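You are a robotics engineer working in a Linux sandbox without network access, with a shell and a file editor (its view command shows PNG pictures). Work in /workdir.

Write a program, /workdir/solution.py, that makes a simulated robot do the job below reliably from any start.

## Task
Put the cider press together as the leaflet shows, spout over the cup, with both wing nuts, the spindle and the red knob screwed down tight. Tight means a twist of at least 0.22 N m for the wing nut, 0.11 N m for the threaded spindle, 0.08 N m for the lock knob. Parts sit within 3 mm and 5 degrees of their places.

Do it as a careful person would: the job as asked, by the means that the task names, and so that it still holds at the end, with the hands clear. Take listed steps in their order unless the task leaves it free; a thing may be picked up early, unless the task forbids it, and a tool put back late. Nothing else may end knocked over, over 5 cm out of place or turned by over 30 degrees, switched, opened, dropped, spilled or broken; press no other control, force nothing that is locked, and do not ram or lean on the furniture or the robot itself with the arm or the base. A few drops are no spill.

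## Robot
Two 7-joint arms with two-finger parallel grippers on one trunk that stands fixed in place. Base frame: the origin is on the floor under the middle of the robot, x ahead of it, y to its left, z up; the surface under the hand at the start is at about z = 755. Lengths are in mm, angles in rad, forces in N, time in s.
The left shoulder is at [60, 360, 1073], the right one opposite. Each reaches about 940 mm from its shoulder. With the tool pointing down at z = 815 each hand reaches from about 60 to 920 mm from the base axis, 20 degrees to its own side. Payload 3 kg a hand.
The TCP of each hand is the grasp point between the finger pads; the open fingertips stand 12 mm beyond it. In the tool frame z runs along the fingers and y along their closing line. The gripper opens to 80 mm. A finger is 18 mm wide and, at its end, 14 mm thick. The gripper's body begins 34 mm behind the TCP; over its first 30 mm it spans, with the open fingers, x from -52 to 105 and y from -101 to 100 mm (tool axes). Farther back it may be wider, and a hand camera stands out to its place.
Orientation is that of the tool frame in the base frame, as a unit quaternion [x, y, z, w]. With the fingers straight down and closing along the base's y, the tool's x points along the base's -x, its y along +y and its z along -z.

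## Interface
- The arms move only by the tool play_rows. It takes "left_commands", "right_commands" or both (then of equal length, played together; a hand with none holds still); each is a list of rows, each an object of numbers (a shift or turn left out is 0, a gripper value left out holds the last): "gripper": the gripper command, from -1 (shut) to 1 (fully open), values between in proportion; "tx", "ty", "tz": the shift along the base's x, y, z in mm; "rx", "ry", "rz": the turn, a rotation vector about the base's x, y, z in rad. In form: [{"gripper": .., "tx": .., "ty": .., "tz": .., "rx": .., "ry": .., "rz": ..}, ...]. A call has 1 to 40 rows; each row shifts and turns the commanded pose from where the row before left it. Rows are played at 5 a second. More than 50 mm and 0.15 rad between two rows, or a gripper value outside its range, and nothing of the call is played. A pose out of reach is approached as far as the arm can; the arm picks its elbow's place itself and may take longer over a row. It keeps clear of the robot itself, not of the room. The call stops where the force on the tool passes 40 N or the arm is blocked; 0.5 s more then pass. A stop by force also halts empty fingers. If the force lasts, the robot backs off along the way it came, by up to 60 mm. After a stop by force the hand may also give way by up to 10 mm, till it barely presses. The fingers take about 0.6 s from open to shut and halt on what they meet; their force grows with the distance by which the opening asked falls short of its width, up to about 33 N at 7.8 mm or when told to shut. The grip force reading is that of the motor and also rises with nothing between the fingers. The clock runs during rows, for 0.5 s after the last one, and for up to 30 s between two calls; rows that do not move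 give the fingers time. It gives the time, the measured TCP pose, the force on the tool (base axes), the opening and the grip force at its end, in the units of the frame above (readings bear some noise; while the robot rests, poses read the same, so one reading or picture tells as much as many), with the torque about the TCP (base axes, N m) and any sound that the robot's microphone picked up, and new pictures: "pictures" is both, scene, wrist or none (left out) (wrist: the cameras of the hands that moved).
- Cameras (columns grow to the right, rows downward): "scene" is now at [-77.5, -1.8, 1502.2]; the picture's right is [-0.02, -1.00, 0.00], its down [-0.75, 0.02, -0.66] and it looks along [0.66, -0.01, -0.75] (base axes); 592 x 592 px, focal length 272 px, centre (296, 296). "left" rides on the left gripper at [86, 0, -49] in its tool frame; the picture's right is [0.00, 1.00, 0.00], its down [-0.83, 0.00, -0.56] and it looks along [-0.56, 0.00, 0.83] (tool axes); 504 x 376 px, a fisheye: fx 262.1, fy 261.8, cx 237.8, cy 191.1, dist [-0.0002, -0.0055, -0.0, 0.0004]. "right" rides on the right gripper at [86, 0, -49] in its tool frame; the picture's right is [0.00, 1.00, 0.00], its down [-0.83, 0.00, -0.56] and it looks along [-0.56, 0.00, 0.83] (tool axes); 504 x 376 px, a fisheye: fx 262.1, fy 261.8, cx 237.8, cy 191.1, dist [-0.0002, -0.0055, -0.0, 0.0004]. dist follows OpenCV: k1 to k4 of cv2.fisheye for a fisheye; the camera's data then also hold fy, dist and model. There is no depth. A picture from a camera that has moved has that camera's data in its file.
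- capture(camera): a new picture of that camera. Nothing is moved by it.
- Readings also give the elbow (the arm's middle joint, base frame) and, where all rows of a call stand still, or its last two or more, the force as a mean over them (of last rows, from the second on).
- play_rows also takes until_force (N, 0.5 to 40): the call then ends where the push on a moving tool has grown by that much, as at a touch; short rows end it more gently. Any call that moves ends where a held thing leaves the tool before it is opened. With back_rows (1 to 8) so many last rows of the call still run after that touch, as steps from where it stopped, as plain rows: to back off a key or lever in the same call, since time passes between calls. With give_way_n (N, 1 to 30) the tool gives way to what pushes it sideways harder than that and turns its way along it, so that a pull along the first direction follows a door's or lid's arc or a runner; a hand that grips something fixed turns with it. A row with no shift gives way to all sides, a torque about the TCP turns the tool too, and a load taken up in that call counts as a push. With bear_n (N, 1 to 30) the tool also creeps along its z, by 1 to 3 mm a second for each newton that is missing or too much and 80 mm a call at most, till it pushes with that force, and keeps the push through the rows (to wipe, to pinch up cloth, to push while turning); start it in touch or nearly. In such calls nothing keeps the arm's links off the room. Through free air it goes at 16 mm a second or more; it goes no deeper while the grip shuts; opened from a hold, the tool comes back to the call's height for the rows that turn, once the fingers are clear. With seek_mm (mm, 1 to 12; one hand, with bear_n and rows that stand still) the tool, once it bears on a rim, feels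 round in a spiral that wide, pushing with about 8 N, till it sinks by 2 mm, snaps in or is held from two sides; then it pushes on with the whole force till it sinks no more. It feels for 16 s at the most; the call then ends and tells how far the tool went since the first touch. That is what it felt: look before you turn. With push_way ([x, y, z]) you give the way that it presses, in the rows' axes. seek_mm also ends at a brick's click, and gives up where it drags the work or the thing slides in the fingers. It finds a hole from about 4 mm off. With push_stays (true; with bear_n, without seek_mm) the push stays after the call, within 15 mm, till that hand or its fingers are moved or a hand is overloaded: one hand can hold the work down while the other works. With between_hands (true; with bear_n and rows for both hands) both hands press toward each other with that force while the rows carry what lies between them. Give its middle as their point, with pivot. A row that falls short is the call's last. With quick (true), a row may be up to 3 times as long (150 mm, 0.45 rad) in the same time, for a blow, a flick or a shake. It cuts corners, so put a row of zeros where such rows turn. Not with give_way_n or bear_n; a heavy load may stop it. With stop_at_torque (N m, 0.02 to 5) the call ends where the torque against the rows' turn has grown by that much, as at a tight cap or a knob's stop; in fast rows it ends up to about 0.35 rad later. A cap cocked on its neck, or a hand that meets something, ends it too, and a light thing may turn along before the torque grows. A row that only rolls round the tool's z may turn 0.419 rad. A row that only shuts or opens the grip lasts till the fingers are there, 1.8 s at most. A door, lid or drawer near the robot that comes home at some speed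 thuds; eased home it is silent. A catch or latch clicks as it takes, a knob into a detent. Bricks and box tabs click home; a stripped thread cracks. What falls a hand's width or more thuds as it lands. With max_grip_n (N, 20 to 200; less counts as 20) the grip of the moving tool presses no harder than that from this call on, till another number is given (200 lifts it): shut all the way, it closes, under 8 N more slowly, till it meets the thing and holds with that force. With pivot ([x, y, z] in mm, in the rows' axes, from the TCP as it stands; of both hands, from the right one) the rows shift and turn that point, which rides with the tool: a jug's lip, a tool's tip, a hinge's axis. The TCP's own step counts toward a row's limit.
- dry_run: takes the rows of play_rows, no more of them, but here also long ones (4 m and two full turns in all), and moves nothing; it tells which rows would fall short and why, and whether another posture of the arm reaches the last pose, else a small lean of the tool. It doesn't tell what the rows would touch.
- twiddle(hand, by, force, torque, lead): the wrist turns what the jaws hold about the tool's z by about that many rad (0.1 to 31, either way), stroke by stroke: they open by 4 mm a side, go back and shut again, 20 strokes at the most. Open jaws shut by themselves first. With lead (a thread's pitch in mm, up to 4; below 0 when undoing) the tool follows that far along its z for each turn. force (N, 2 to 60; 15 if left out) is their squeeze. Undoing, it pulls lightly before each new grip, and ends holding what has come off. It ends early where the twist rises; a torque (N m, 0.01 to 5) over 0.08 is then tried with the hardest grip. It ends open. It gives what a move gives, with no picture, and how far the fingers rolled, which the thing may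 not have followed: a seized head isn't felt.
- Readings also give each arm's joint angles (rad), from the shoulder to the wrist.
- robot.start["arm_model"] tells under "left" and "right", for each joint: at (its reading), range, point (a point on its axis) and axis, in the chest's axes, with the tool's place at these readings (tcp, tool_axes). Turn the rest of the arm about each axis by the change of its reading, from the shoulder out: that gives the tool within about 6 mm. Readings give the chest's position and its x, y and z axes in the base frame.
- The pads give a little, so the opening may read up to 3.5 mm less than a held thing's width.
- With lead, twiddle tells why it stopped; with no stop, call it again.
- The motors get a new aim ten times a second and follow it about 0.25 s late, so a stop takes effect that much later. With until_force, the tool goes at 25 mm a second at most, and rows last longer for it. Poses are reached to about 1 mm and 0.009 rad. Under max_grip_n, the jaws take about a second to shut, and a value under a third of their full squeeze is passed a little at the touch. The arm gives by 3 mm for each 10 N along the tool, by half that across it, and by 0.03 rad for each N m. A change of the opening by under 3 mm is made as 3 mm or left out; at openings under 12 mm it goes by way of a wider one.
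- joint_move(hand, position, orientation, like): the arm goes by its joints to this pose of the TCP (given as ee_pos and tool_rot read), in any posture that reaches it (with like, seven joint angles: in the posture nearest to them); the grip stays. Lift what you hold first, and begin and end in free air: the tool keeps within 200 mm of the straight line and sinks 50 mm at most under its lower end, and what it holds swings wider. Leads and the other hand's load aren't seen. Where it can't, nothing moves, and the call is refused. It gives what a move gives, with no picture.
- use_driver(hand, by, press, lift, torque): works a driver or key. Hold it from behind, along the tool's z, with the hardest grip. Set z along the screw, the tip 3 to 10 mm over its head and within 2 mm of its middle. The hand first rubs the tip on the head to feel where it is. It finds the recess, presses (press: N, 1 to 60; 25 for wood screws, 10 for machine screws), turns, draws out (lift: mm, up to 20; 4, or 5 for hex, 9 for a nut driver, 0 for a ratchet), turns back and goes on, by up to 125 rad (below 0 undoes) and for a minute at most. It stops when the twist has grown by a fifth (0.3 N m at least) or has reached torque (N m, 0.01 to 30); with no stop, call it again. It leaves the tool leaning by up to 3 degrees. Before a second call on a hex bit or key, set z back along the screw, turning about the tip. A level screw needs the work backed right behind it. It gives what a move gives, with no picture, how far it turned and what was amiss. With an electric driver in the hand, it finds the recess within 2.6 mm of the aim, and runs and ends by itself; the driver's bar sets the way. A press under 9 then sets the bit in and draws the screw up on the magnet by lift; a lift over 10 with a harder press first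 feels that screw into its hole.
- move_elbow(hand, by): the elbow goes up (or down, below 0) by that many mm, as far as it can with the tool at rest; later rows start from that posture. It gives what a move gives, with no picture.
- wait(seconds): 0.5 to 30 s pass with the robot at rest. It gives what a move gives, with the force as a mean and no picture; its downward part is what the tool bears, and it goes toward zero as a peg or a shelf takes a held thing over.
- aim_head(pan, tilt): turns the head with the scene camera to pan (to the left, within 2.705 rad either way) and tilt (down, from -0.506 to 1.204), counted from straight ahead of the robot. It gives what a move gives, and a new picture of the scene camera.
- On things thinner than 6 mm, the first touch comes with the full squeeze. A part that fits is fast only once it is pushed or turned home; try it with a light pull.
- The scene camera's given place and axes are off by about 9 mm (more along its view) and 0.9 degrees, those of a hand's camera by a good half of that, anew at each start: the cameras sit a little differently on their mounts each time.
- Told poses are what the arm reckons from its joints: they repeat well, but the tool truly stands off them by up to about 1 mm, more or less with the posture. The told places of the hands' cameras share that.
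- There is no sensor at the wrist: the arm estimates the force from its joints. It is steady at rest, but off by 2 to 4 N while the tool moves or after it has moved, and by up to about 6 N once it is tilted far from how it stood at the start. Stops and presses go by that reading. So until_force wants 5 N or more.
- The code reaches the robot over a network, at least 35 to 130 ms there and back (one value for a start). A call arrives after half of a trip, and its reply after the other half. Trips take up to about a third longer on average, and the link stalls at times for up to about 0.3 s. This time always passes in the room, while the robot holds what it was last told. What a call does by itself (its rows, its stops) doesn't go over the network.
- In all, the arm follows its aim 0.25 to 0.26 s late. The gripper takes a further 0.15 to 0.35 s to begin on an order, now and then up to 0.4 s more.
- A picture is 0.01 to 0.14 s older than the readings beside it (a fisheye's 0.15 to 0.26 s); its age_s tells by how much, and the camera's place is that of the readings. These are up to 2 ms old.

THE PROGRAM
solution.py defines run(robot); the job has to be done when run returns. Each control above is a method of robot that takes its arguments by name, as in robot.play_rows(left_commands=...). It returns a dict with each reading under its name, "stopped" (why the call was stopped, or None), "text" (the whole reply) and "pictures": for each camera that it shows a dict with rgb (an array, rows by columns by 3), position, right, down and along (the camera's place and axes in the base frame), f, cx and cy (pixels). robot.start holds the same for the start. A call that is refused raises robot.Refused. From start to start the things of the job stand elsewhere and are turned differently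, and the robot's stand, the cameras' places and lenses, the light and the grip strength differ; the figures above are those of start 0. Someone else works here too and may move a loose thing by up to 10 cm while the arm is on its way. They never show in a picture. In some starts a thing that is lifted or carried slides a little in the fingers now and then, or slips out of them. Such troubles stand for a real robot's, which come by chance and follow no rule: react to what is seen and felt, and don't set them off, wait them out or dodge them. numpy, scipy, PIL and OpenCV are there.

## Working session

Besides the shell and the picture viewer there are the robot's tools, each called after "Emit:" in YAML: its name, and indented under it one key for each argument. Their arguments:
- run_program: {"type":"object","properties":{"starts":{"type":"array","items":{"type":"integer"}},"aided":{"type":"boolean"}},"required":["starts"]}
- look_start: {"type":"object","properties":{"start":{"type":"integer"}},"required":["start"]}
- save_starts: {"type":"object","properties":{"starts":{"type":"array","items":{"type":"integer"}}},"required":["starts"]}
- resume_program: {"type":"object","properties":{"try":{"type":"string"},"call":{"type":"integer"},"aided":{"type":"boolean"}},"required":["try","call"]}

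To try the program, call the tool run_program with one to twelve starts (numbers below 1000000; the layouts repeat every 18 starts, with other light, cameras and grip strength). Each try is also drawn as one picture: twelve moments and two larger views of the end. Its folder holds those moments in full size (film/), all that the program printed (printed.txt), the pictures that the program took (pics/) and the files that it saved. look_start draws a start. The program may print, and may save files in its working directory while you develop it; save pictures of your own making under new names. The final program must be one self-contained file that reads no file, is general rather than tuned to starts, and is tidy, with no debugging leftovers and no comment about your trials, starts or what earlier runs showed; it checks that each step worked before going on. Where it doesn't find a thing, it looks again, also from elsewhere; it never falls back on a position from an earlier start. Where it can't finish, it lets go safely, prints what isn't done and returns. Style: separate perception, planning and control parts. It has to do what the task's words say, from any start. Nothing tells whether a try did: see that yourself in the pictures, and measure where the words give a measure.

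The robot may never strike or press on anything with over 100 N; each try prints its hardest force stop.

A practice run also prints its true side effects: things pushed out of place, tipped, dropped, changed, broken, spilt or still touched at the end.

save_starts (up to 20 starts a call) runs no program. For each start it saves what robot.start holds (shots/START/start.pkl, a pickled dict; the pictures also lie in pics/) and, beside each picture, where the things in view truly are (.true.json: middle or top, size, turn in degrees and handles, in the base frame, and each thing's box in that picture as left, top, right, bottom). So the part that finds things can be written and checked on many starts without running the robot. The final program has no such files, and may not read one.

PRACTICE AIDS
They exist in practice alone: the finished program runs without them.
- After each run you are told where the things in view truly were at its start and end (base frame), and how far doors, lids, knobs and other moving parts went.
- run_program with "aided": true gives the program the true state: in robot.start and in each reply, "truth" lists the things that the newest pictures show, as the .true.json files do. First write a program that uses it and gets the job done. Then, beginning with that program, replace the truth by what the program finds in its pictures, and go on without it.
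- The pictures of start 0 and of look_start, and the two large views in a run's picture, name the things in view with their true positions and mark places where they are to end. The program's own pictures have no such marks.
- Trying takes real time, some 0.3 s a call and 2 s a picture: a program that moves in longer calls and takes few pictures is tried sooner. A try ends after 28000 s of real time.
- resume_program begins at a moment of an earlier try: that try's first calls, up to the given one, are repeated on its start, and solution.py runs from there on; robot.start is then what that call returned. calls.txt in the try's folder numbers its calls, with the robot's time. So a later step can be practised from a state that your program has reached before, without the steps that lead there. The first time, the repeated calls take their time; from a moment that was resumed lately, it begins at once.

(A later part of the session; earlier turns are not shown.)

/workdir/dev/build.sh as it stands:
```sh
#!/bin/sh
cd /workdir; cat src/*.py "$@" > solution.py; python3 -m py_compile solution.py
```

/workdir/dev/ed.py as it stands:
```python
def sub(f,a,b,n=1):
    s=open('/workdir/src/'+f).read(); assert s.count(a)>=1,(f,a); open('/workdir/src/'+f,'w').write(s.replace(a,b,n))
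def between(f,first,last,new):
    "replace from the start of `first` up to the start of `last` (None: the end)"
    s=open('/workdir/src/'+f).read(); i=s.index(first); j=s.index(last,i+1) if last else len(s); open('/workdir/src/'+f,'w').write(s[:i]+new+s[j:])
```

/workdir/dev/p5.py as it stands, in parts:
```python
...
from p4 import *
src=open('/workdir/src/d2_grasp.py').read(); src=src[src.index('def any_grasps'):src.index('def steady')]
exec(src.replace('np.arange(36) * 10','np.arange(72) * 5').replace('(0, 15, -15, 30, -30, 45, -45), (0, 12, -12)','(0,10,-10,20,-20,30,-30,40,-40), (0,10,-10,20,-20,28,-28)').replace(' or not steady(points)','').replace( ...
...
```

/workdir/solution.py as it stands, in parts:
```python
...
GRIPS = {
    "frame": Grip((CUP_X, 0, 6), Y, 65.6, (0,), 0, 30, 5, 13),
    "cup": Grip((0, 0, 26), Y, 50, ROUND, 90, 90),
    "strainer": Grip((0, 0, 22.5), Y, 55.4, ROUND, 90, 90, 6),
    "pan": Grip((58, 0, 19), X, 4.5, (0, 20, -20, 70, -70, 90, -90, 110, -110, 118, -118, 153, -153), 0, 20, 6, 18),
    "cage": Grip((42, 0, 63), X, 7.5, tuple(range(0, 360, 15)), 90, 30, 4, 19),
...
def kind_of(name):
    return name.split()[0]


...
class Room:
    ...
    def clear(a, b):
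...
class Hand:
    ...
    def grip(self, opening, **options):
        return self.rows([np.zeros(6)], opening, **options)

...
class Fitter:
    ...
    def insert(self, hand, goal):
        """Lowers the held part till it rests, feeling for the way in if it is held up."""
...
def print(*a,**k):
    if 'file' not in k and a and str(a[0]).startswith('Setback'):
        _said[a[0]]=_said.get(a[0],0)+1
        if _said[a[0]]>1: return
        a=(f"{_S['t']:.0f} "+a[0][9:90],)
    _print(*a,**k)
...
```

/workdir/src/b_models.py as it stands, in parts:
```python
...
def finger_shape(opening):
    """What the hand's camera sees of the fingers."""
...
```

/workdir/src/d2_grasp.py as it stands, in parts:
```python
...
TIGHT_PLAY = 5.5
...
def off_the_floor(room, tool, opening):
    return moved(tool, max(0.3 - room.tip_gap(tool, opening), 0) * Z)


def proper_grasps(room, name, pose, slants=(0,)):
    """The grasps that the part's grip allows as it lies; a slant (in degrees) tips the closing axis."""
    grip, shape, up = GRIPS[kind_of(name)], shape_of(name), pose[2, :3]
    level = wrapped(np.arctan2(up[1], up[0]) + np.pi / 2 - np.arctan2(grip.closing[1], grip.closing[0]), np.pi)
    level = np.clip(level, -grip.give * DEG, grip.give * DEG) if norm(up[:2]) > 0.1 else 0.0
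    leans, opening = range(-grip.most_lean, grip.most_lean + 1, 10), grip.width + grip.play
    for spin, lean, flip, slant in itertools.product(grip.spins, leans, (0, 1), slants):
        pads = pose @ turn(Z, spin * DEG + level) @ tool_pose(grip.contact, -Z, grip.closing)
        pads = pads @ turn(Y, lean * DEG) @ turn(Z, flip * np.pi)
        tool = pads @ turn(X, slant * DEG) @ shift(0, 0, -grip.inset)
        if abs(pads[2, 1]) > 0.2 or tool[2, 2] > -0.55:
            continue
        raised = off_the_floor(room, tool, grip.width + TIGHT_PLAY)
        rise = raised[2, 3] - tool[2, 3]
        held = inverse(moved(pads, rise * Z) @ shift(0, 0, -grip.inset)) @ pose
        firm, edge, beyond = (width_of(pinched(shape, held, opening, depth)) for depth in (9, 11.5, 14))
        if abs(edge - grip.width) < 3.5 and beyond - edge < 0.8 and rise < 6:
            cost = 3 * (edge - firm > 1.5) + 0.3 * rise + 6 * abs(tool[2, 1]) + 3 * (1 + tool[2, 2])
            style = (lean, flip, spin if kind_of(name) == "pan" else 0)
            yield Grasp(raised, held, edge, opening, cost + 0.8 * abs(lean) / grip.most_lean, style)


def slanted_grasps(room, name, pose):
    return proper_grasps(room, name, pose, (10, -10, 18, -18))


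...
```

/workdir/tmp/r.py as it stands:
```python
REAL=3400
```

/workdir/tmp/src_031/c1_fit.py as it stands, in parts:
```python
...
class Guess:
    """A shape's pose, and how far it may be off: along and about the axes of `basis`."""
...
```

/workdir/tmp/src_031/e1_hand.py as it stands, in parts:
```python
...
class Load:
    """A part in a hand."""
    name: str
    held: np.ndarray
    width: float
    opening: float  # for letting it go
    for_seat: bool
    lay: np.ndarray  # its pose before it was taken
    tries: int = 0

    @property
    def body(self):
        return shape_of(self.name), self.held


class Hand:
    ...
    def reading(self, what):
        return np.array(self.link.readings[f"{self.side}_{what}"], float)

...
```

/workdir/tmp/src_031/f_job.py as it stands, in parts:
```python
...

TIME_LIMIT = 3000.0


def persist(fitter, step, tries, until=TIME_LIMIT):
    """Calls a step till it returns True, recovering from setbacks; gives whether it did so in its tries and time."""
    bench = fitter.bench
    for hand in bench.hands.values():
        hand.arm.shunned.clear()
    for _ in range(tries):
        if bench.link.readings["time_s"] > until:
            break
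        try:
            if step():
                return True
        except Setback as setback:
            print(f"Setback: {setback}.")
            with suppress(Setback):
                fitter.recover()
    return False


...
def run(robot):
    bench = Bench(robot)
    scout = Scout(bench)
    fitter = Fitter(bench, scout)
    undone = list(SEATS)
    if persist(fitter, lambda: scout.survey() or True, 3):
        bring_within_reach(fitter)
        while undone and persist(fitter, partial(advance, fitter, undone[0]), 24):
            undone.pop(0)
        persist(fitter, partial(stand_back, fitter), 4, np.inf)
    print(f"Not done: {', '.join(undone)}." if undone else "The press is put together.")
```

```bash
cd /workdir; python3 - <<'E'
import sys; sys.path.insert(0,'dev')
from ed import *
f='d2_grasp.py'
sub(f,'''def proper_grasps(room, name, pose, slants=(0,)):''','''def proper_grasps(room, name, pose, slants=(0,), play=TIGHT_PLAY):''')
sub(f,'''raised = off_the_floor(room, tool, grip.width + TIGHT_PLAY)
        rise''','''raised = off_the_floor(room, tool, grip.width + play)
        rise''')
sub(f,'''    return proper_grasps(room, name, pose, (10, -10, 18, -18))''','''    for play in (TIGHT_PLAY, GRIPS[kind_of(name)].play):
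        yield from proper_grasps(room, name, pose, (10, -10, 18, -18), play)''')
E
cat > dev/lint.py <<'E'
"undefined and unused global names, long lines"
import ast,sys,builtins,symtable,re
src=open(sys.argv[1]).read(); tree=ast.parse(src); top=symtable.symtable(src,'s','exec')
defined={s.get_name() for s in top.get_symbols() if s.is_assigned() or s.is_imported() or s.is_namespace()}
def walk(t):
    for s in t.get_symbols():
        if s.is_global() and s.is_referenced() and s.get_name() not in defined and not hasattr(builtins,s.get_name()): print('UNDEFINED',s.get_name(),'in',t.get_name())
        if t.get_type()=='function' and s.is_local() and not s.is_referenced() and not s.is_free() and s.get_name() not in('_','self') and not any(s.get_name() in [x.get_name() for x in c.get_symbols()] for c in t.get_children()): print('unused local',s.get_name(),'in',t.get_name())
    for c in t.get_children(): walk(c)
walk(top)
names=defined|{n.name for c in ast.walk(tree) if isinstance(c,ast.ClassDef) for n in c.body if isinstance(n,ast.FunctionDef)}
for n in sorted(names):
    if len(re.findall(r'\b'+n+r'\b',src))<2 and not n.startswith('__'): print('unused',n)
attrs={n.attr for n in ast.walk(tree) if isinstance(n,ast.Attribute) and isinstance(n.ctx,ast.Load) and isinstance(n.value,ast.Name) and n.value.id in('self','bench','hand','scout','fitter','room','arm','load','match','seat','turning','grip','grasp')}
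stores={n.attr for n in ast.walk(tree) if isinstance(n,ast.Attribute) and isinstance(n.ctx,ast.Store)}|names|{t.id for c in ast.walk(tree) if isinstance(c,ast.ClassDef) for n in c.body for t in ast.walk(n) if isinstance(t,ast.Name) and isinstance(t.ctx,ast.Store)}
print('unknown attrs',attrs-stores)
for i,l in enumerate(src.split('\n'),1):
    if len(l)>120: print('long',i,len(l))
E
sh dev/build.sh; python3 dev/lint.py solution.py; python3 dev/p4.py 5 & python3 dev/p4.py 0; wait
```

```text
unused local a in lathe
unused local grow in lathe
unused local owners in __init__
unused local mesh in ring_of
unused local x in arc
unused local y in arc
unused local radius in arc
unused local opening in finger_shape
unused local .0 in genexpr
unused local tints in tint_cells
unused local .0 in genexpr
unused local .0 in genexpr
unused local .0 in genexpr
unused local x in board_contrast
unused local y in board_contrast
unused local y in board_tints
unused local without in bodies_of
unused local free in __init__
unused local name in views_of
unused local things in views_of
unused local spins in attitudes
unused local .0 in genexpr
unused local size in likely_places
unused local heights in search_at
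unused local .0 in genexpr
unused local .0 in genexpr
unused local .0 in genexpr
unused local .0 in genexpr
unused local meshes in track_press
unused local middle in search_frame
unused local .0 in genexpr
unused local .0 in genexpr
unused local .0 in genexpr
unused local .0 in genexpr
unused local inward in detours
unused local rise in detours
unused local opening in way_to_free_air
unused local load in way_to_free_air
unused local .0 in genexpr
unused local .0 in genexpr
unused local .0 in genexpr
unused local step in clear_way_out
unused local .0 in genexpr
unused local .0 in genexpr
unused local things in seat_poses
unused local in_tool in best_setting
unused local .0 in genexpr
unused local failed in untried
unused local .0 in genexpr
unused local .0 in genexpr
unused local .0 in genexpr
unused local pull in in_the_way
unused local .0 in genexpr
unused local .0 in genexpr
unused local without in room
unused local .0 in genexpr
unused local .0 in genexpr
unused local .0 in genexpr
unused local turns in misfit
unused local .0 in genexpr
unused local .0 in genexpr
unused force
unknown attrs set()
long 1064 121
5 beam:r slant 10|spindle:r way 11 15s
0 nut 1:l slant 10|nut 2:r RELAYany 6|spindle:l slant 10 26s
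```

```bash
cd /workdir; python3 - <<'E'
import sys; sys.path.insert(0,'dev')
from ed import *
sub('e1_hand.py','''    @property
    def force(self):
        return self.reading("wrist_force")

''','')
sub('f_job.py','TIME_LIMIT = 3000.0','PATIENCE = 800.0  # in s, with one step')
sub('f_job.py','def persist(fitter, step, tries, until=TIME_LIMIT):','def persist(fitter, step, tries):')
sub('f_job.py','''    bench = fitter.bench
    for hand in bench.hands.values():
        hand.arm.shunned.clear()
''','''    bench = fitter.bench
    until = bench.link.readings["time_s"] + PATIENCE
    for hand in bench.hands.values():
        hand.arm.shunned.clear()
''')
sub('f_job.py','partial(stand_back, fitter), 4, np.inf)','partial(stand_back, fitter), 4)')
E
sh dev/build.sh; python3 dev/lint.py solution.py | grep -v "unused local"; sed -n 1063,1063p solution.py;  grep -n "\.force\b" dev/log.py dev/resume.py
```

```text
unknown attrs set()
long 1064 121
    fit(guesses, pictures, (12, 9, 6, 4, 3, 2), mount=mount)
```

```bash
cd /workdir; sed -n 1064p solution.py; sed -n '/^def track_press/,$p' src/c3_search.py
```

```text
    fingers = [Guess(finger_shape(p.opening), p.tool, (0.3, 0.3, 0.3, 0.001, 0.001, 0.001), p.tool, p) for p in pictures]
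def track_press(pictures, things, members, at):
    """The match for the frame with the parts that are on it, as one body; `at` is the place that matters most."""
    frame = things["frame"]
    meshes = [mesh.at(inverse(frame) @ things[name]) for name in members for mesh in shape_of(name).meshes]
    views = [View(picture, Shape(*meshes, spacing=7), things, members) for picture in pictures]
    level = righted(frame, carry(inverse(frame), at))
    level[2, 3] = things["board"][2, 3]
    guess = Guess(views[0].shape, level, (2.5, 2.5, 0.6, 0.002, 0.002, 0.012), shift(*at),
                  odds={view.picture: view.any_odds for view in views})
    fit([guess], pictures, (8, 5, 3, 2, 1.5), views[0].others, most=700)
    return match_of(views, guess.pose)


def find_held(name, picture, things, expected):
    """The match for a part between the fingers, which may have slid or swung from its expected place in the tool."""
    kind, tool = kind_of(name), picture.tool
    (view,), shape = views_of(name, [picture], things), shape_of(name)
    pads = tool @ shift(0, 0, 3)
    spread = (2, 0.5, 2, 0.15 if kind == "nut" else 0.02, 0.1, 0.03)
    match = refine([view], [tool @ expected], spread, pads)
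    angles = np.arange(-12, 13) * 7.5 * DEG
    swung = np.array([pads @ turn(Y, angle) @ shift(0, 0, -3) @ expected for angle in angles])
    centres = swung[:, :3, :3] @ shape.middle + swung[:, :3, 3]
    cell = cell_of(shape)
    steps = np.arange(-1, 1.01, 0.1) * (14 + norm(centres[12] - pads[:3, 3]))
    middles = centres[12] + np.array([(x, 0, z) for x in steps for z in steps]) @ tool[:3, :3].T
    scores = view.colour_scores(swung[:, :3, :3], middles, cell) / (shape.area / 4)
    scores -= 0.002 * norm(middles[:, None] - centres) ** 2 + 0.1 * abs(angles)
    rival = refine([view], best_poses(kind, scores, swung[:, :3, :3], middles, 3), (4, 0.5, 4, *spread[3:]), pads)
    return rival if rival.score > match.score + 0.25 else match


def search_frame(views, board, expected):
    """The match for the frame, which stands on the board at or near the expected pose."""
    middle, table = carry(expected, SHAPES["frame"].middle), board[2, 3] - BOARD_THICK
    found = [search_at("frame", views, middle + (x, y, 0), table, 0) for x in (-80, 0, 80) for y in (-80, 0, 80)]
    poses = [poses[0] for poses, _ in sorted(found, key=lambda poses_and_score: -poses_and_score[1])[:4]]
    poses += search_at("frame", views, carry(poses[0], SHAPES["frame"].middle), table, 0)[0]
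    poses = [moved(pose, (board[2, 3] - pose[2, 3]) * Z) for pose in (expected, *poses)]
    return refine(views, poses, (10, 10, 0.5, 0.001, 0.001, 0.1))


def calibrate(pictures, board):
    """Sets a hand camera's mount by its pictures of board, frame and fingers; gives the poses of the two."""
    mount = pictures[0].mount
    board = board_contrast(pictures, board[:3, 3], 60, 6, yaw_of(board) + np.arange(-4, 5) * DEG)[0]
    mount.white = board_tints(pictures, board)
    views = views_of("frame", pictures, {"board": board})
    frame = search_frame(views, board, board @ shift(*FRAME_ON_BOARD)).pose
    level = (10, 10, 0.5, 0.001, 0.001, 0.1)
    guesses = [Guess(SHAPES["board"], board, level),
               Guess(SHAPES["frame"], frame, level, odds={view.picture: view.any_odds for view in views})]
    fit(guesses, pictures, (12, 9, 6, 4, 3, 2), mount=mount)
    fingers = [Guess(finger_shape(p.opening), p.tool, (0.3, 0.3, 0.3, 0.001, 0.001, 0.001), p.tool, p) for p in pictures]
    fit(guesses + fingers, pictures, (4, 3, 2, 1.5), mount=mount)
    return guesses[0].pose, match_of(views, guesses[1].pose)
```

```bash
cd /workdir; python3 - <<'E'
import sys; sys.path.insert(0,'dev')
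from ed import *
sub('c3_search.py','''    fingers = [Guess(finger_shape(p.opening), p.tool, (0.3, 0.3, 0.3, 0.001, 0.001, 0.001), p.tool, p) for p in pictures]
''','''    fixed = (0.3, 0.3, 0.3, 0.001, 0.001, 0.001)
    fingers = [Guess(finger_shape(p.opening), p.tool, fixed, p.tool, p) for p in pictures]
''')
E
rm -rf tmp/src_032; cp -r src tmp/src_032; printf "REAL=3600\n" > tmp/r.py; sh dev/build.sh dev/log.py tmp/r.py; cat dev/ov.sh dev/lg.sh
```

```text
#!/bin/sh
# ov.sh run: one line overview
grep -E "== (drag|fetch|seat|screw|lay_down|draw_frame|recover)|   misfit|SETB|GRASP" /workdir/runs/$1/log.txt | sed -e 's/(call \([0-9]*\))/#\1/; s/== //; s/  */ /g; s/\.[0-9] / /; s/.*misfit/m/; s/.*GRASP [a-z]*\( [12]\)\?/G/; s/ out\[\[0.0, 0.0, [0-9.]*\]\]//; s/ [0-9.]*s$//; s/ seat=True//; s/ deg//; s/ mm//' | tr '\n' '|'; echo
#!/bin/sh
# lg.sh run from to [maxlines]: compact log excerpt between two times
awk -v a=$2 -v b=$3 '$1>=a && $1<=b' /workdir/runs/$1/log.txt | grep -v "== aim\|== misfit\|== insert" | sed -e 's/left_mean force.*//; s/right_mean force.*//; s/stopped in row [0-9]* ([a-z]* hand): the force on the tool cha.*/TOUCH/; s/  */ /g; s/\[ /[/g; s/ \]/]/g; s/ [0-9.]*s$//; s/ q7=[-0-9.]*//' | cut -c1-${5:-190} | head -${4:-80}
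```

Emit:
run_program:
  starts: [0,3,4,5,6,7,8,12,14,15,16,17]
  aided: true

```text
start 0: the program ran to its end; ended at 1485 s after 913 calls; force stops 1, the hardest at 40 N; side effects: none; picture: runs/032_start0/film.png
truly, at the start (base frame, mm): enamel juice cup middle [330.0, 145.0, 787.0], turned -90.0 degrees; cup strainer middle [330.0, 235.0, 783.0], turned -90.0 degrees; spouted pan middle [462.0, 190.0, 786.0], turned -90.0 degrees; slatted cage middle [489.0, 345.0, 804.0], turned -167.0 degrees; pressing disc middle [325.0, 338.0, 786.0], turned -95.0 degrees; cross beam middle [520.0, -290.0, 790.0], turned -90.0 degrees; hand wheel middle [420.0, -335.0, 785.0], turned -90.0 degrees; wing nut middle [252.0, -156.0, 763.0], turned -155.0 degrees; wing nut middle [574.0, -369.0, 763.0], turned -176.0 degrees; threaded spindle middle [252.0, -341.0, 766.0], turned -165.0 degrees; lock knob middle [392.0, -192.0, 782.0], turned -88.0 degrees; leaflet middle [770.0, 205.0, 888.0], turned -89.0 degrees; press frame middle [418.0, -20.0, 877.0], turned -90.0 degrees; cider making board middle [415.0, -20.0, 793.0], turned -90.0 degrees
truly, at the end (base frame, mm): enamel juice cup middle [361.0, -14.0, 799.0], turned 162.0 degrees; cup strainer middle [363.0, -14.0, 815.0], turned 113.0 degrees; spouted pan middle [438.0, -18.0, 842.0], turned -93.0 degrees; slatted cage middle [453.0, -19.0, 877.0], turned -165.0 degrees; pressing disc middle [454.0, -19.0, 911.0], turned 166.0 degrees; cross beam middle [452.0, -19.0, 972.0], turned -93.0 degrees; hand wheel middle [452.0, -19.0, 1016.0], turned -68.0 degrees; wing nut middle [446.0, -119.0, 989.0], turned 69.0 degrees; wing nut middle [456.0, 81.0, 989.0], turned 96.0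 degrees; threaded spindle middle [452.0, -19.0, 980.0], turned 165.0 degrees; lock knob middle [452.0, -19.0, 1038.0], turned -42.0 degrees
775 a move was stopped: stopped (left hand): the force on the tool passed its limit a
802 the fingers missed the nut 2.
892 a move was stopped: stopped (left hand): the arm was blocked (hand on something o
1060 joint_move was refused: it found no way there; nothing moved.
1312 the right arm has no free path.
The press is put together.
sim 1484 real 2451 cpu 221

start 3: the program ran to its end; ended at 1472 s after 820 calls; force stops 1, the hardest at 40 N; side effects: none; picture: runs/032_start3/film.png
truly, at the start (base frame, mm): enamel juice cup middle [630.0, 195.0, 787.0], turned -90.0 degrees; cup strainer middle [630.0, 285.0, 783.0], turned -90.0 degrees; spouted pan middle [762.0, 240.0, 786.0], turned -90.0 degrees; slatted cage middle [758.0, 397.0, 804.0], turned -40.0 degrees; pressing disc middle [591.0, 393.0, 786.0], turned 136.0 degrees; cross beam middle [820.0, -240.0, 790.0], turned -90.0 degrees; hand wheel middle [720.0, -285.0, 785.0], turned -90.0 degrees; wing nut middle [635.0, -143.0, 775.0], turned 152.0 degrees; wing nut middle [569.0, -60.0, 765.0], turned 172.0 degrees; threaded spindle middle [689.0, -159.0, 778.0], turned -177.0 degrees; lock knob middle [557.0, -269.0, 770.0], turned 32.0 degrees; press frame middle [718.0, 30.0, 877.0], turned -90.0 degrees; cider making board middle [715.0, 30.0, 793.0], turned -90.0 degrees
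truly, at the end (base frame, mm): enamel juice cup middle [660.0, 31.0, 799.0], turned -104.0 degrees; cup strainer middle [661.0, 31.0, 815.0], turned -78.0 degrees; spouted pan middle [737.0, 30.0, 842.0], turned -91.0 degrees; slatted cage middle [749.0, 30.0, 877.0], turned -110.0 degrees; pressing disc middle [749.0, 30.0, 911.0], turned -141.0 degrees; cross beam middle [750.0, 31.0, 972.0], turned 89.0 degrees; hand wheel middle [751.0, 31.0, 1016.0], turned -2.0 degrees; wing nut middle [751.0, 130.0, 989.0], turned 57.0 degrees; wing nut middle [749.0, -70.0, 989.0], turned 17.0 degrees; threaded spindle middle [750.0, 31.0, 980.0], turned 160.0 degrees; lock knob middle [750.0, 31.0, 1038.0], turned -64.0 degrees
346 the nut 1 cannot be grasped as it lies.
1011 the press is not where it was.
The press is put together.
sim 1472 real 2493 cpu 329

start 4: the program ran to its end; ended at 1160 s after 735 calls; force stops 0; side effects: none; picture: runs/032_start4/film.png
truly, at the start (base frame, mm): enamel juice cup middle [630.0, 45.0, 787.0], turned -90.0 degrees; cup strainer middle [555.0, 118.0, 769.0], turned -158.0 degrees; spouted pan middle [762.0, 90.0, 786.0], turned -90.0 degrees; slatted cage middle [794.0, 237.0, 804.0], turned -161.0 degrees; pressing disc middle [584.0, 242.0, 786.0], turned 122.0 degrees; cross beam middle [820.0, -390.0, 790.0], turned -90.0 degrees; hand wheel middle [720.0, -435.0, 785.0], turned -90.0 degrees; wing nut middle [554.0, -237.0, 763.0], turned 177.0 degrees; wing nut middle [556.0, -453.0, 763.0], turned 109.0 degrees; threaded spindle middle [684.0, -287.0, 778.0], turned -103.0 degrees; lock knob middle [591.0, -174.0, 782.0], turned 131.0 degrees; press frame middle [718.0, -120.0, 877.0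], turned -90.0 degrees; cider making board middle [715.0, -120.0, 793.0], turned -90.0 degrees
truly, at the end (base frame, mm): enamel juice cup middle [663.0, -119.0, 799.0], turned -77.0 degrees; cup strainer middle [664.0, -120.0, 815.0], turned 3.0 degrees; spouted pan middle [739.0, -121.0, 842.0], turned -91.0 degrees; slatted cage middle [753.0, -121.0, 877.0], turned 123.0 degrees; pressing disc middle [753.0, -122.0, 911.0], turned -134.0 degrees; cross beam middle [752.0, -121.0, 972.0], turned -91.0 degrees; hand wheel middle [752.0, -120.0, 1016.0], turned -91.0 degrees; wing nut middle [754.0, -21.0, 989.0], turned 0.0 degrees; wing nut middle [749.0, -221.0, 989.0], turned 107.0 degrees; threaded spindle middle [752.0, -121.0, 980.0], turned 174.0 degrees; lock knob middle [752.0, -121.0, 1038.0], turned -167.0 degrees
227 the cage has moved.
The press is put together.
sim 1160 real 2165 cpu 162

start 5: the program ran to its end; ended at 1046 s after 687 calls; force stops 0; side effects: none; picture: runs/032_start5/film.png
truly, at the start (base frame, mm): enamel juice cup middle [654.0, 198.0, 787.0], turned -78.0 degrees; cup strainer middle [680.0, 285.0, 783.0], turned -90.0 degrees; spouted pan middle [812.0, 240.0, 786.0], turned -90.0 degrees; slatted cage middle [866.0, 376.0, 804.0], turned -69.0 degrees; pressing disc middle [685.0, 419.0, 786.0], turned 88.0 degrees; cross beam middle [870.0, -240.0, 790.0], turned -90.0 degrees; hand wheel middle [770.0, -285.0, 785.0], turned -90.0 degrees; wing nut middle [649.0, -134.0, 775.0], turned -101.0 degrees; wing nut middle [581.0, -233.0, 763.0], turned -100.0 degrees; threaded spindle middle [765.0, -153.0, 782.0], turned -162.0 degrees; lock knob middle [670.0, -260.0, 782.0], turned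 -90.0 degrees; press frame middle [768.0, 30.0, 877.0], turned -90.0 degrees; cider making board middle [765.0, 30.0, 793.0], turned -90.0 degrees
truly, at the end (base frame, mm): enamel juice cup middle [673.0, 51.0, 799.0], turned -81.0 degrees; cup strainer middle [674.0, 50.0, 815.0], turned -41.0 degrees; spouted pan middle [748.0, 46.0, 842.0], turned -93.0 degrees; slatted cage middle [761.0, 46.0, 877.0], turned -57.0 degrees; pressing disc middle [761.0, 46.0, 911.0], turned -22.0 degrees; cross beam middle [761.0, 46.0, 972.0], turned -93.0 degrees; hand wheel middle [762.0, 46.0, 1016.0], turned 27.0 degrees; wing nut middle [755.0, -54.0, 989.0], turned 158.0 degrees; wing nut middle [767.0, 145.0, 989.0], turned 36.0 degrees; threaded spindle middle [761.0, 46.0, 980.0], turned -166.0 degrees; lock knob middle [761.0, 46.0, 1038.0], turned -136.0 degrees
The press is put together.
sim 1046 real 1882 cpu 136

start 6: the program ran to its end; ended at 1965 s after 1361 calls; force stops 3, the hardest at 40 N; side effects: none; picture: runs/032_start6/film.png
truly, at the start (base frame, mm): enamel juice cup middle [630.0, 45.0, 787.0], turned -90.0 degrees; cup strainer middle [630.0, 135.0, 783.0], turned -90.0 degrees; spouted pan middle [762.0, 90.0, 786.0], turned -90.0 degrees; slatted cage middle [799.0, 247.0, 804.0], turned 161.0 degrees; pressing disc middle [563.0, 270.0, 782.0], turned 78.0 degrees; cross beam middle [820.0, -390.0, 790.0], turned -90.0 degrees; hand wheel middle [720.0, -435.0, 785.0], turned -90.0 degrees; wing nut middle [593.0, -265.0, 775.0], turned -70.0 degrees; wing nut middle [687.0, -274.0, 775.0], turned 101.0 degrees; threaded spindle middle [727.0, -278.0, 778.0], turned -173.0 degrees; lock knob middle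 [557.0, -174.0, 770.0], turned -174.0 degrees; press frame middle [718.0, -120.0, 877.0], turned -90.0 degrees; cider making board middle [715.0, -120.0, 793.0], turned -90.0 degrees
truly, at the end (base frame, mm): enamel juice cup middle [661.0, -119.0, 799.0], turned -107.0 degrees; cup strainer middle [661.0, -119.0, 815.0], turned -104.0 degrees; spouted pan middle [737.0, -119.0, 842.0], turned -90.0 degrees; slatted cage middle [750.0, -119.0, 877.0], turned 90.0 degrees; pressing disc middle [751.0, -119.0, 911.0], turned -160.0 degrees; cross beam middle [750.0, -119.0, 972.0], turned -90.0 degrees; hand wheel middle [750.0, -119.0, 1016.0], turned -60.0 degrees; wing nut middle [750.0, -20.0, 989.0], turned 30.0 degrees; wing nut middle [750.0, -220.0, 989.0], turned 23.0 degrees; threaded spindle middle [750.0, -119.0, 980.0], turned 133.0 degrees; lock knob middle [742.0, -99.0, 1027.0], turned -124.0 degrees
217 the cage has moved.
853 a move was stopped: stopped (right hand): the force on the tool passed its limit 
1106 the knob is not in its place.
1241 the knob is not to be found.
Not done: knob.
sim 1965 real 2986 cpu 245

start 7: the program ran to its end; ended at 973 s after 691 calls; force stops 2, the hardest at 40 N; side effects: none; picture: runs/032_start7/film.png
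truly, at the start (base frame, mm): enamel juice cup middle [580.0, 145.0, 787.0], turned -90.0 degrees; cup strainer middle [513.0, 240.0, 769.0], turned -12.0 degrees; spouted pan middle [712.0, 190.0, 786.0], turned -90.0 degrees; slatted cage middle [752.0, 335.0, 804.0], turned 163.0 degrees; pressing disc middle [604.0, 347.0, 786.0], turned -128.0 degrees; cross beam middle [770.0, -290.0, 790.0], turned -90.0 degrees; hand wheel middle [670.0, -335.0, 785.0], turned -90.0 degrees; wing nut middle [496.0, -112.0, 763.0], turned -13.0 degrees; wing nut middle [543.0, -185.0, 775.0], turned -172.0 degrees; threaded spindle middle [590.0, -212.0, 778.0], turned 112.0 degrees; lock knob middle [510.0, -253.0, 770.0], turned 44.0 degrees; press frame middle [668.0, -20.0, 877.0], turned -90.0 degrees; cider making board middle [665.0, -20.0, 793.0], turned -90.0 degrees
truly, at the end (base frame, mm): enamel juice cup middle [613.0, -17.0, 799.0], turned -114.0 degrees; cup strainer middle [613.0, -17.0, 815.0], turned -38.0 degrees; spouted pan middle [689.0, -20.0, 842.0], turned -91.0 degrees; slatted cage middle [703.0, -21.0, 877.0], turned -159.0 degrees; pressing disc middle [703.0, -22.0, 911.0], turned -119.0 degrees; cross beam middle [702.0, -19.0, 972.0], turned -91.0 degrees; hand wheel middle [670.0, -335.0, 785.0], turned -90.0 degrees; wing nut middle [761.0, -186.0, 775.0], turned 100.0 degrees; wing nut middle [543.0, -185.0, 775.0], turned -172.0 degrees; threaded spindle middle [590.0, -212.0, 778.0], turned 112.0 degrees; lock knob middle [510.0, -253.0, 770.0], turned 44.0 degrees
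146 a move was stopped: stopped (left hand): the held thing left the tool; the comman
507 a move was stopped: stopped (left hand): the force on the tool passed its limit a
516 the press is not where it was.
615 a move was stopped: stopped in row 4 (left hand): the held thing left the tool; t
622 the nut 1 has slipped out.
784 the nut 1 is not in its place.
825 the fingers missed the nut 1.
Not done: nut 1, nut 2, spindle, wheel, knob.
sim 973 real 1645 cpu 189

start 8: the program ran to its end; ended at 1110 s after 732 calls; force stops 0; side effects: none; picture: runs/032_start8/film.png
truly, at the start (base frame, mm): enamel juice cup middle [580.0, 95.0, 787.0], turned -90.0 degrees; cup strainer middle [502.0, 166.0, 769.0], turned 7.0 degrees; spouted pan middle [712.0, 140.0, 786.0], turned -90.0 degrees; slatted cage middle [756.0, 272.0, 804.0], turned -76.0 degrees; pressing disc middle [628.0, 292.0, 786.0], turned -146.0 degrees; cross beam middle [770.0, -340.0, 790.0], turned -90.0 degrees; hand wheel middle [670.0, -385.0, 785.0], turned -90.0 degrees; wing nut middle [506.0, -152.0, 763.0], turned -132.0 degrees; wing nut middle [491.0, -291.0, 763.0], turned -59.0 degrees; threaded spindle middle [608.0, -241.0, 778.0], turned -155.0 degrees; lock knob middle [560.0, -264.0, 782.0], turned -17.0 degrees; press frame middle [668.0, -70.0, 877.0], turned -90.0 degrees; cider making board middle [665.0, -70.0, 793.0], turned -90.0 degrees
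truly, at the end (base frame, mm): enamel juice cup middle [611.0, -69.0, 799.0], turned -9.0 degrees; cup strainer middle [611.0, -69.0, 815.0], turned -33.0 degrees; spouted pan middle [687.0, -70.0, 842.0], turned -90.0 degrees; slatted cage middle [700.0, -69.0, 877.0], turned -140.0 degrees; pressing disc middle [701.0, -69.0, 911.0], turned -124.0 degrees; cross beam middle [699.0, -70.0, 972.0], turned -91.0 degrees; hand wheel middle [699.0, -70.0, 1016.0], turned -61.0 degrees; wing nut middle [701.0, 30.0, 989.0], turned -36.0 degrees; wing nut middle [698.0, -170.0, 989.0], turned 154.0 degrees; threaded spindle middle [699.0, -70.0, 980.0], turned 179.0 degrees; lock knob middle [699.0, -70.0, 1038.0], turned 48.0 degrees
100 the cup has moved.
175 a move was stopped: stopped in row 5 (left hand): the held thing left the tool; t
The press is put together.
sim 1109 real 1909 cpu 146

start 12: the program ran to its end; ended at 1099 s after 718 calls; force stops 1, the hardest at 40 N; side effects: none; picture: runs/032_start12/film.png
truly, at the start (base frame, mm): enamel juice cup middle [639.0, 208.0, 787.0], turned 87.0 degrees; cup strainer middle [548.0, 106.0, 769.0], turned -122.0 degrees; spouted pan middle [762.0, 240.0, 786.0], turned -90.0 degrees; slatted cage middle [770.0, 365.0, 804.0], turned -90.0 degrees; pressing disc middle [564.0, 376.0, 782.0], turned -159.0 degrees; cross beam middle [820.0, -240.0, 790.0], turned -90.0 degrees; hand wheel middle [720.0, -285.0, 785.0], turned -90.0 degrees; wing nut middle [574.0, -24.0, 765.0], turned 55.0 degrees; wing nut middle [555.0, -103.0, 763.0], turned -154.0 degrees; threaded spindle middle [664.0, -143.0, 778.0], turned 16.0 degrees; lock knob middle [552.0, -180.0, 770.0], turned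 48.0 degrees; press frame middle [718.0, 30.0, 877.0], turned -90.0 degrees; cider making board middle [715.0, 30.0, 793.0], turned -90.0 degrees
truly, at the end (base frame, mm): enamel juice cup middle [660.0, 30.0, 799.0], turned 73.0 degrees; cup strainer middle [661.0, 31.0, 815.0], turned 76.0 degrees; spouted pan middle [737.0, 30.0, 842.0], turned -89.0 degrees; slatted cage middle [750.0, 30.0, 877.0], turned -163.0 degrees; pressing disc middle [751.0, 30.0, 911.0], turned 70.0 degrees; cross beam middle [750.0, 30.0, 972.0], turned 90.0 degrees; hand wheel middle [751.0, 30.0, 1016.0], turned 31.0 degrees; wing nut middle [751.0, 130.0, 989.0], turned -38.0 degrees; wing nut middle [749.0, -70.0, 989.0], turned 75.0 degrees; threaded spindle middle [750.0, 30.0, 980.0], turned -159.0 degrees; lock knob middle [750.0, 30.0, 1038.0], turned -77.0 degrees
truly, parts that move: serving turntable turns from 0 (shut) to 360 (open) degrees: -0 at the start, -0 to -0 on the way, -0 at the end
The press is put together.
sim 1099 real 1946 cpu 146

start 14: the program ran to its end; ended at 1073 s after 702 calls; force stops 1, the hardest at 40 N; side effects: none; picture: runs/032_start14/film.png
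truly, at the start (base frame, mm): enamel juice cup middle [580.0, 95.0, 787.0], turned -90.0 degrees; cup strainer middle [508.0, 179.0, 769.0], turned 131.0 degrees; spouted pan middle [712.0, 140.0, 786.0], turned -90.0 degrees; slatted cage middle [720.0, 265.0, 804.0], turned -90.0 degrees; pressing disc middle [546.0, 321.0, 786.0], turned -134.0 degrees; cross beam middle [770.0, -340.0, 790.0], turned -90.0 degrees; hand wheel middle [670.0, -385.0, 785.0], turned -90.0 degrees; wing nut middle [537.0, -263.0, 774.0], turned 37.0 degrees; wing nut middle [599.0, -234.0, 775.0], turned 114.0 degrees; threaded spindle middle [717.0, -235.0, 781.0], turned -142.0 degrees; lock knob middle [511.0, -400.0, 770.0], turned -92.0 degrees; press frame middle [668.0, -70.0, 877.0], turned -90.0 degrees; cider making board middle [665.0, -70.0, 793.0], turned -90.0 degrees
truly, at the end (base frame, mm): enamel juice cup middle [610.0, -69.0, 799.0], turned -108.0 degrees; cup strainer middle [611.0, -69.0, 815.0], turned -57.0 degrees; spouted pan middle [687.0, -69.0, 842.0], turned -91.0 degrees; slatted cage middle [700.0, -69.0, 877.0], turned 175.0 degrees; pressing disc middle [700.0, -68.0, 911.0], turned -45.0 degrees; cross beam middle [700.0, -69.0, 972.0], turned -91.0 degrees; hand wheel middle [701.0, -69.0, 1016.0], turned -120.0 degrees; wing nut middle [701.0, 30.0, 989.0], turned 27.0 degrees; wing nut middle [698.0, -170.0, 989.0], turned 161.0 degrees; threaded spindle middle [700.0, -69.0, 980.0], turned -160.0 degrees; lock knob middle [700.0, -69.0, 1038.0], turned -53.0 degrees
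The press is put together.
sim 1073 real 1969 cpu 143

start 15: the program ran to its end; ended at 1075 s after 707 calls; force stops 0; side effects: none; picture: runs/032_start15/film.png
truly, at the start (base frame, mm): enamel juice cup middle [580.0, 145.0, 787.0], turned -90.0 degrees; cup strainer middle [506.0, 272.0, 769.0], turned 80.0 degrees; spouted pan middle [712.0, 190.0, 786.0], turned -90.0 degrees; slatted cage middle [720.0, 315.0, 804.0], turned -90.0 degrees; pressing disc middle [551.0, 368.0, 786.0], turned -91.0 degrees; cross beam middle [770.0, -290.0, 790.0], turned -90.0 degrees; hand wheel middle [670.0, -335.0, 785.0], turned -90.0 degrees; wing nut middle [534.0, -68.0, 775.0], turned 2.0 degrees; wing nut middle [509.0, -365.0, 763.0], turned -88.0 degrees; threaded spindle middle [645.0, -175.0, 780.0], turned 34.0 degrees; lock knob middle [500.0, -294.0, 770.0], turned 37.0 degrees; press frame middle [668.0, -20.0, 877.0], turned -90.0 degrees; cider making board middle [665.0, -20.0, 793.0], turned -90.0 degrees
truly, at the end (base frame, mm): enamel juice cup middle [611.0, -19.0, 799.0], turned -106.0 degrees; cup strainer middle [612.0, -20.0, 815.0], turned -75.0 degrees; spouted pan middle [687.0, -21.0, 842.0], turned -90.0 degrees; slatted cage middle [701.0, -21.0, 877.0], turned -166.0 degrees; pressing disc middle [701.0, -20.0, 911.0], turned 178.0 degrees; cross beam middle [701.0, -21.0, 972.0], turned -91.0 degrees; hand wheel middle [701.0, -21.0, 1016.0], turned -133.0 degrees; wing nut middle [702.0, 79.0, 989.0], turned -92.0 degrees; wing nut middle [698.0, -121.0, 989.0], turned 119.0 degrees; threaded spindle middle [701.0, -21.0, 980.0], turned -171.0 degrees; lock knob middle [701.0, -21.0, 1038.0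], turned 94.0 degrees
723 a move was stopped: stopped in row 4 (right hand): the held thing left the tool; 
The press is put together.
sim 1075 real 1968 cpu 145

start 16: the program ran to its end; ended at 1331 s after 884 calls; force stops 3, the hardest at 40 N; side effects: none; picture: runs/032_start16/film.png
truly, at the start (base frame, mm): enamel juice cup middle [630.0, 145.0, 787.0], turned -90.0 degrees; cup strainer middle [556.0, 256.0, 769.0], turned 53.0 degrees; spouted pan middle [762.0, 190.0, 786.0], turned -90.0 degrees; slatted cage middle [829.0, 340.0, 804.0], turned 129.0 degrees; pressing disc middle [653.0, 367.0, 786.0], turned 96.0 degrees; cross beam middle [820.0, -290.0, 790.0], turned -90.0 degrees; hand wheel middle [720.0, -335.0, 785.0], turned -90.0 degrees; wing nut middle [753.0, -175.0, 775.0], turned 94.0 degrees; wing nut middle [679.0, -208.0, 775.0], turned 147.0 degrees; threaded spindle middle [570.0, -207.0, 771.0], turned -138.0 degrees; lock knob middle [581.0, -114.0, 782.0], turned -12.0 degrees; press frame middle [718.0, -20.0, 877.0], turned -90.0 degrees; cider making board middle [715.0, -20.0, 793.0], turned -90.0 degrees
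truly, at the end (base frame, mm): enamel juice cup middle [646.0, -30.0, 799.0], turned -25.0 degrees; cup strainer middle [647.0, -30.0, 815.0], turned -135.0 degrees; spouted pan middle [722.0, -25.0, 842.0], turned -87.0 degrees; slatted cage middle [735.0, -22.0, 877.0], turned 145.0 degrees; pressing disc middle [736.0, -22.0, 911.0], turned 112.0 degrees; cross beam middle [736.0, -23.0, 972.0], turned -86.0 degrees; hand wheel middle [736.0, -23.0, 1016.0], turned -41.0 degrees; wing nut middle [729.0, 75.0, 989.0], turned -45.0 degrees; wing nut middle [741.0, -124.0, 989.0], turned 98.0 degrees; threaded spindle middle [736.0, -23.0, 980.0], turned 80.0 degrees; lock knob middle [736.0, -23.0, 1038.0], turned 68.0 degrees
558 a move was stopped: stopped (right hand): the force on the tool passed its limit 
The press is put together.
sim 1331 real 2274 cpu 192

start 17: the program ran to its end; ended at 1290 s after 824 calls; force stops 1, the hardest at 40 N; side effects: none; picture: runs/032_start17/film.png
truly, at the start (base frame, mm): enamel juice cup middle [530.0, 245.0, 787.0], turned -90.0 degrees; cup strainer middle [451.0, 61.0, 769.0], turned -23.0 degrees; spouted pan middle [662.0, 290.0, 786.0], turned -90.0 degrees; slatted cage middle [728.0, 459.0, 804.0], turned -136.0 degrees; pressing disc middle [517.0, 422.0, 786.0], turned -18.0 degrees; cross beam middle [720.0, -190.0, 790.0], turned -90.0 degrees; hand wheel middle [620.0, -235.0, 785.0], turned -90.0 degrees; wing nut middle [443.0, -173.0, 763.0], turned -33.0 degrees; wing nut middle [505.0, -83.0, 775.0], turned 43.0 degrees; threaded spindle middle [663.0, -103.0, 778.0], turned -26.0 degrees; lock knob middle [447.0, -83.0, 770.0], turned 18.0 degrees; press frame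 middle [618.0, 80.0, 877.0], turned -90.0 degrees; cider making board middle [615.0, 80.0, 793.0], turned -90.0 degrees
truly, at the end (base frame, mm): enamel juice cup middle [560.0, 83.0, 799.0], turned -98.0 degrees; cup strainer middle [561.0, 83.0, 815.0], turned 114.0 degrees; spouted pan middle [636.0, 81.0, 842.0], turned -91.0 degrees; slatted cage middle [649.0, 82.0, 877.0], turned -130.0 degrees; pressing disc middle [648.0, 82.0, 911.0], turned -17.0 degrees; cross beam middle [650.0, 82.0, 972.0], turned -91.0 degrees; hand wheel middle [650.0, 82.0, 1016.0], turned 164.0 degrees; wing nut middle [646.0, -19.0, 989.0], turned 64.0 degrees; wing nut middle [652.0, 181.0, 989.0], turned -36.0 degrees; threaded spindle middle [650.0, 82.0, 980.0], turned -150.0 degrees; lock knob middle [650.0, 82.0, 1038.0], turned 64.0 degrees
110 a move was stopped: stopped in row 4 (left hand): the held thing left the tool; t
113 the cup has slipped out.
328 a move was stopped: stopped (left hand): the held thing left the tool; the comman
The press is put together.
sim 1290 real 2220 cpu 167
```

```bash
cd /workdir; for n in 6 7; do echo "--$n"; sh dev/ov.sh 032_start$n | cut -c1-3800; done
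```

```text
--6
 49 fetch cup #26|G left cost3.4 [0 1 0] w50.0 o65.0| 106 seat cup #46|m 0.7 1.3| 118 fetch strainer #58|G left cost2.9 [0 0 0] w55.4 o70.4| 144 seat strainer #77|m 1.5 0.9| 157 fetch pan #89|G left cost5.9 [ 0 0 153] w4.0 o22.5| 185 seat pan #109|m 0.8 0.9| 199 fetch cage #122|G left cost5.1 [-10 1 0] w8.4 o26.5| 217 SETBACK the cage has moved| 217 recover #136| 219 fetch cage #138|G left cost5.0 [-10 1 0] w8.4 o26.5| 246 seat cage #162|m 0.7 0.1| 262 fetch disc #178|G left cost6.3 [20 0 0] w25.6 o40.6| 292 seat disc #197|m 0.5 0.4| 309 fetch beam #209|G right cost3.6 [0 1 0] w35.8 o50.8| 338 seat beam #229|m 0.5 0.4| 361 fetch nut 1 #251|G right seat=False cost12.9 [ 2.6 -19.2 45. 0. ] w11.3 o22.3| 393 lay_down nut 1 #272| 402 fetch nut 1 #278|G right seat=False cost5.7 [1.2 8.5 0. 0. ] w15.2 o26.2| 429 lay_down nut 1 #297| 436 fetch nut 1 #302|G left cost4.9 [-90 1 0] w39.9 o51.5| 467 seat nut 1 #325|m 0.5 0.4| 483 screw nut 1 #341|m 0.9 0.1| 598 fetch nut 2 #413|G right cost8.2 [90 0 0] w39.8 o51.5| 625 seat nut 2 #434|m 1.6 0.4| 644 screw nut 2 #453|m 0.6 0.3| 761 fetch spindle #530|G None| 772 drag spindle #538| 808 fetch spindle #552|G right seat=False cost20.7 [ 4.1 44.9 45. 0. ] w10.6 o21.6| 848 lay_down spindle #580| 853 SETBACK a move was stopped: stopped (right hand): the force on the tool passed its limit at 40 N (the readings are from after the stop); the commanded pose is now the measured one| 853 recover #582| 856 lay_down spindle #586| 867 fetch spindle #592|G right cost6.0 [-80 1 0] w25.9 o41.0| 897 seat spindle #612|m 0.8 0.3| 915 screw spindle #627|m 1.4 0.5|1014 fetch wheel #683|G right cost4.2 [0 0 0] w60.7 o70.6|1037 seat wheel #702|m 0.8 0.6|1055 fetch knob #721|G right cost2.7 [0 0 0] w29.9 o44.8|1080 seat knob #741|m inf inf|m inf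 inf|1106 SETBACK the knob is not in its place|1106 recover #766|1108 fetch knob #767|1241 SETBACK the knob is not to be found|1241 recover #854|1242 fetch knob #855|1381 SETBACK the knob is not to be found|1381 recover #944|1382 fetch knob #945|1499 SETBACK the knob is not to be found|1499 recover #1027|1500 fetch knob #1028|1615 SETBACK the knob is not to be found|1615 recover #1110|1616 fetch knob #1111|1731 SETBACK the knob is not to be found|1731 recover #1193|1732 fetch knob #1194|1846 SETBACK the knob is not to be found|1846 recover #1276|1847 fetch knob #1277|1962 SETBACK the knob is not to be found|1962 recover #1359|
--7
 45 fetch cup #27|G left cost3.3 [0 1 0] w50.1 o65.0| 101 seat cup #46|m 1.2 0.8| 117 fetch strainer #65|G left cost3.2 [10 0 0] w55.5 o70.4| 143 seat strainer #84| 146 SETBACK a move was stopped: stopped (left hand): the held thing left the tool; the commanded pose is now the measured one| 146 recover #85| 147 fetch strainer #86|G None| 170 drag strainer #101| 212 fetch strainer #114|G left cost11.0 [30 0 0] w55.4 o60.9| 257 seat strainer #143|m 0.6 1.3| 274 fetch pan #162|G left cost4.7 [ 0 1 -153] w3.9 o22.5| 297 seat pan #181|m 0.5 0.6| 313 fetch cage #197|G left cost3.2 [0 1 0] w8.6 o26.5| 336 seat cage #216|m 1.2 0.3| 352 fetch disc #231|G left cost4.0 [0 1 0] w25.7 o40.6| 377 seat disc #250|m 0.5 0.9| 391 fetch beam #262|G right cost3.5 [0 1 0] w35.8 o50.8| 419 seat beam #282|m 0.6 0.2| 435 fetch nut 1 #298|G right seat=False cost5.0 [2.9 0. 0. 0. ] w12.8 o23.8| 469 lay_down nut 1 #319| 477 fetch nut 1 #324|G left cost5.0 [90 0 0] w40.1 o51.5| 503 seat nut 1 #344| 506 SETBACK a move was stopped: stopped (left hand): the force on the tool passed its limit at 40 N (the readings are from after the stop); the commanded pose is now the measured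 one| 506 recover #345| 511 seat nut 1 #350| 516 SETBACK the press is not where it was| 516 recover #354| 534 seat nut 1 #364| 545 SETBACK a move was stopped: stopped (left hand): the held thing left the tool; the commanded pose is now the measured one| 545 recover #366| 547 fetch nut 1 #367|G left cost9.2 [-110 1 0] w41.0 o51.5| 580 seat nut 1 #391| 586 SETBACK a move was stopped: stopped (left hand): the held thing left the tool; the commanded pose is now the measured one| 586 recover #394| 587 fetch nut 1 #395|G left cost4.9 [90 0 0] w39.9 o51.5| 615 SETBACK a move was stopped: stopped in row 4 (left hand): the held thing left the tool; the commanded pose is now the measured one| 615 recover #418| 615 seat nut 1 #418| 621 SETBACK the nut 1 has slipped out| 621 recover #423| 623 fetch nut 1 #424|G left cost4.0 [-10 0 0] w41.0 o51.5| 728 seat nut 1 #496| 733 SETBACK the press is not where it was| 733 recover #500| 751 seat nut 1 #510|m 3.2 0.7|m 2.9 1.4| 783 SETBACK the nut 1 is not in its place| 783 recover #528| 787 fetch nut 1 #529| 799 screw nut 1 #536| 824 SETBACK the fingers missed the nut 1| 824 recover #552| 827 screw nut 1 #555| 842 SETBACK the fingers missed the nut 1| 842 recover #567| 844 screw nut 1 #570| 857 SETBACK the fingers missed the nut 1| 857 recover #582| 860 screw nut 1 #585| 873 SETBACK the fingers missed the nut 1| 873 recover #597| 876 screw nut 1 #600| 888 SETBACK the fingers missed the nut 1| 888 recover #612| 891 screw nut 1 #615| 904 SETBACK the fingers missed the nut 1| 904 recover #627| 907 screw nut 1 #630| 920 SETBACK the fingers missed the nut 1| 920 recover #642| 923 screw nut 1 #645| 936 SETBACK the fingers missed the nut 1| 936 recover #657| 939 screw nut 1 #660| 951 SETBACK the fingers missed the nut 1| 951 recover #672| 954 screw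 nut 1 #675| 967 SETBACK the fingers missed the nut 1| 967 recover #687|
```

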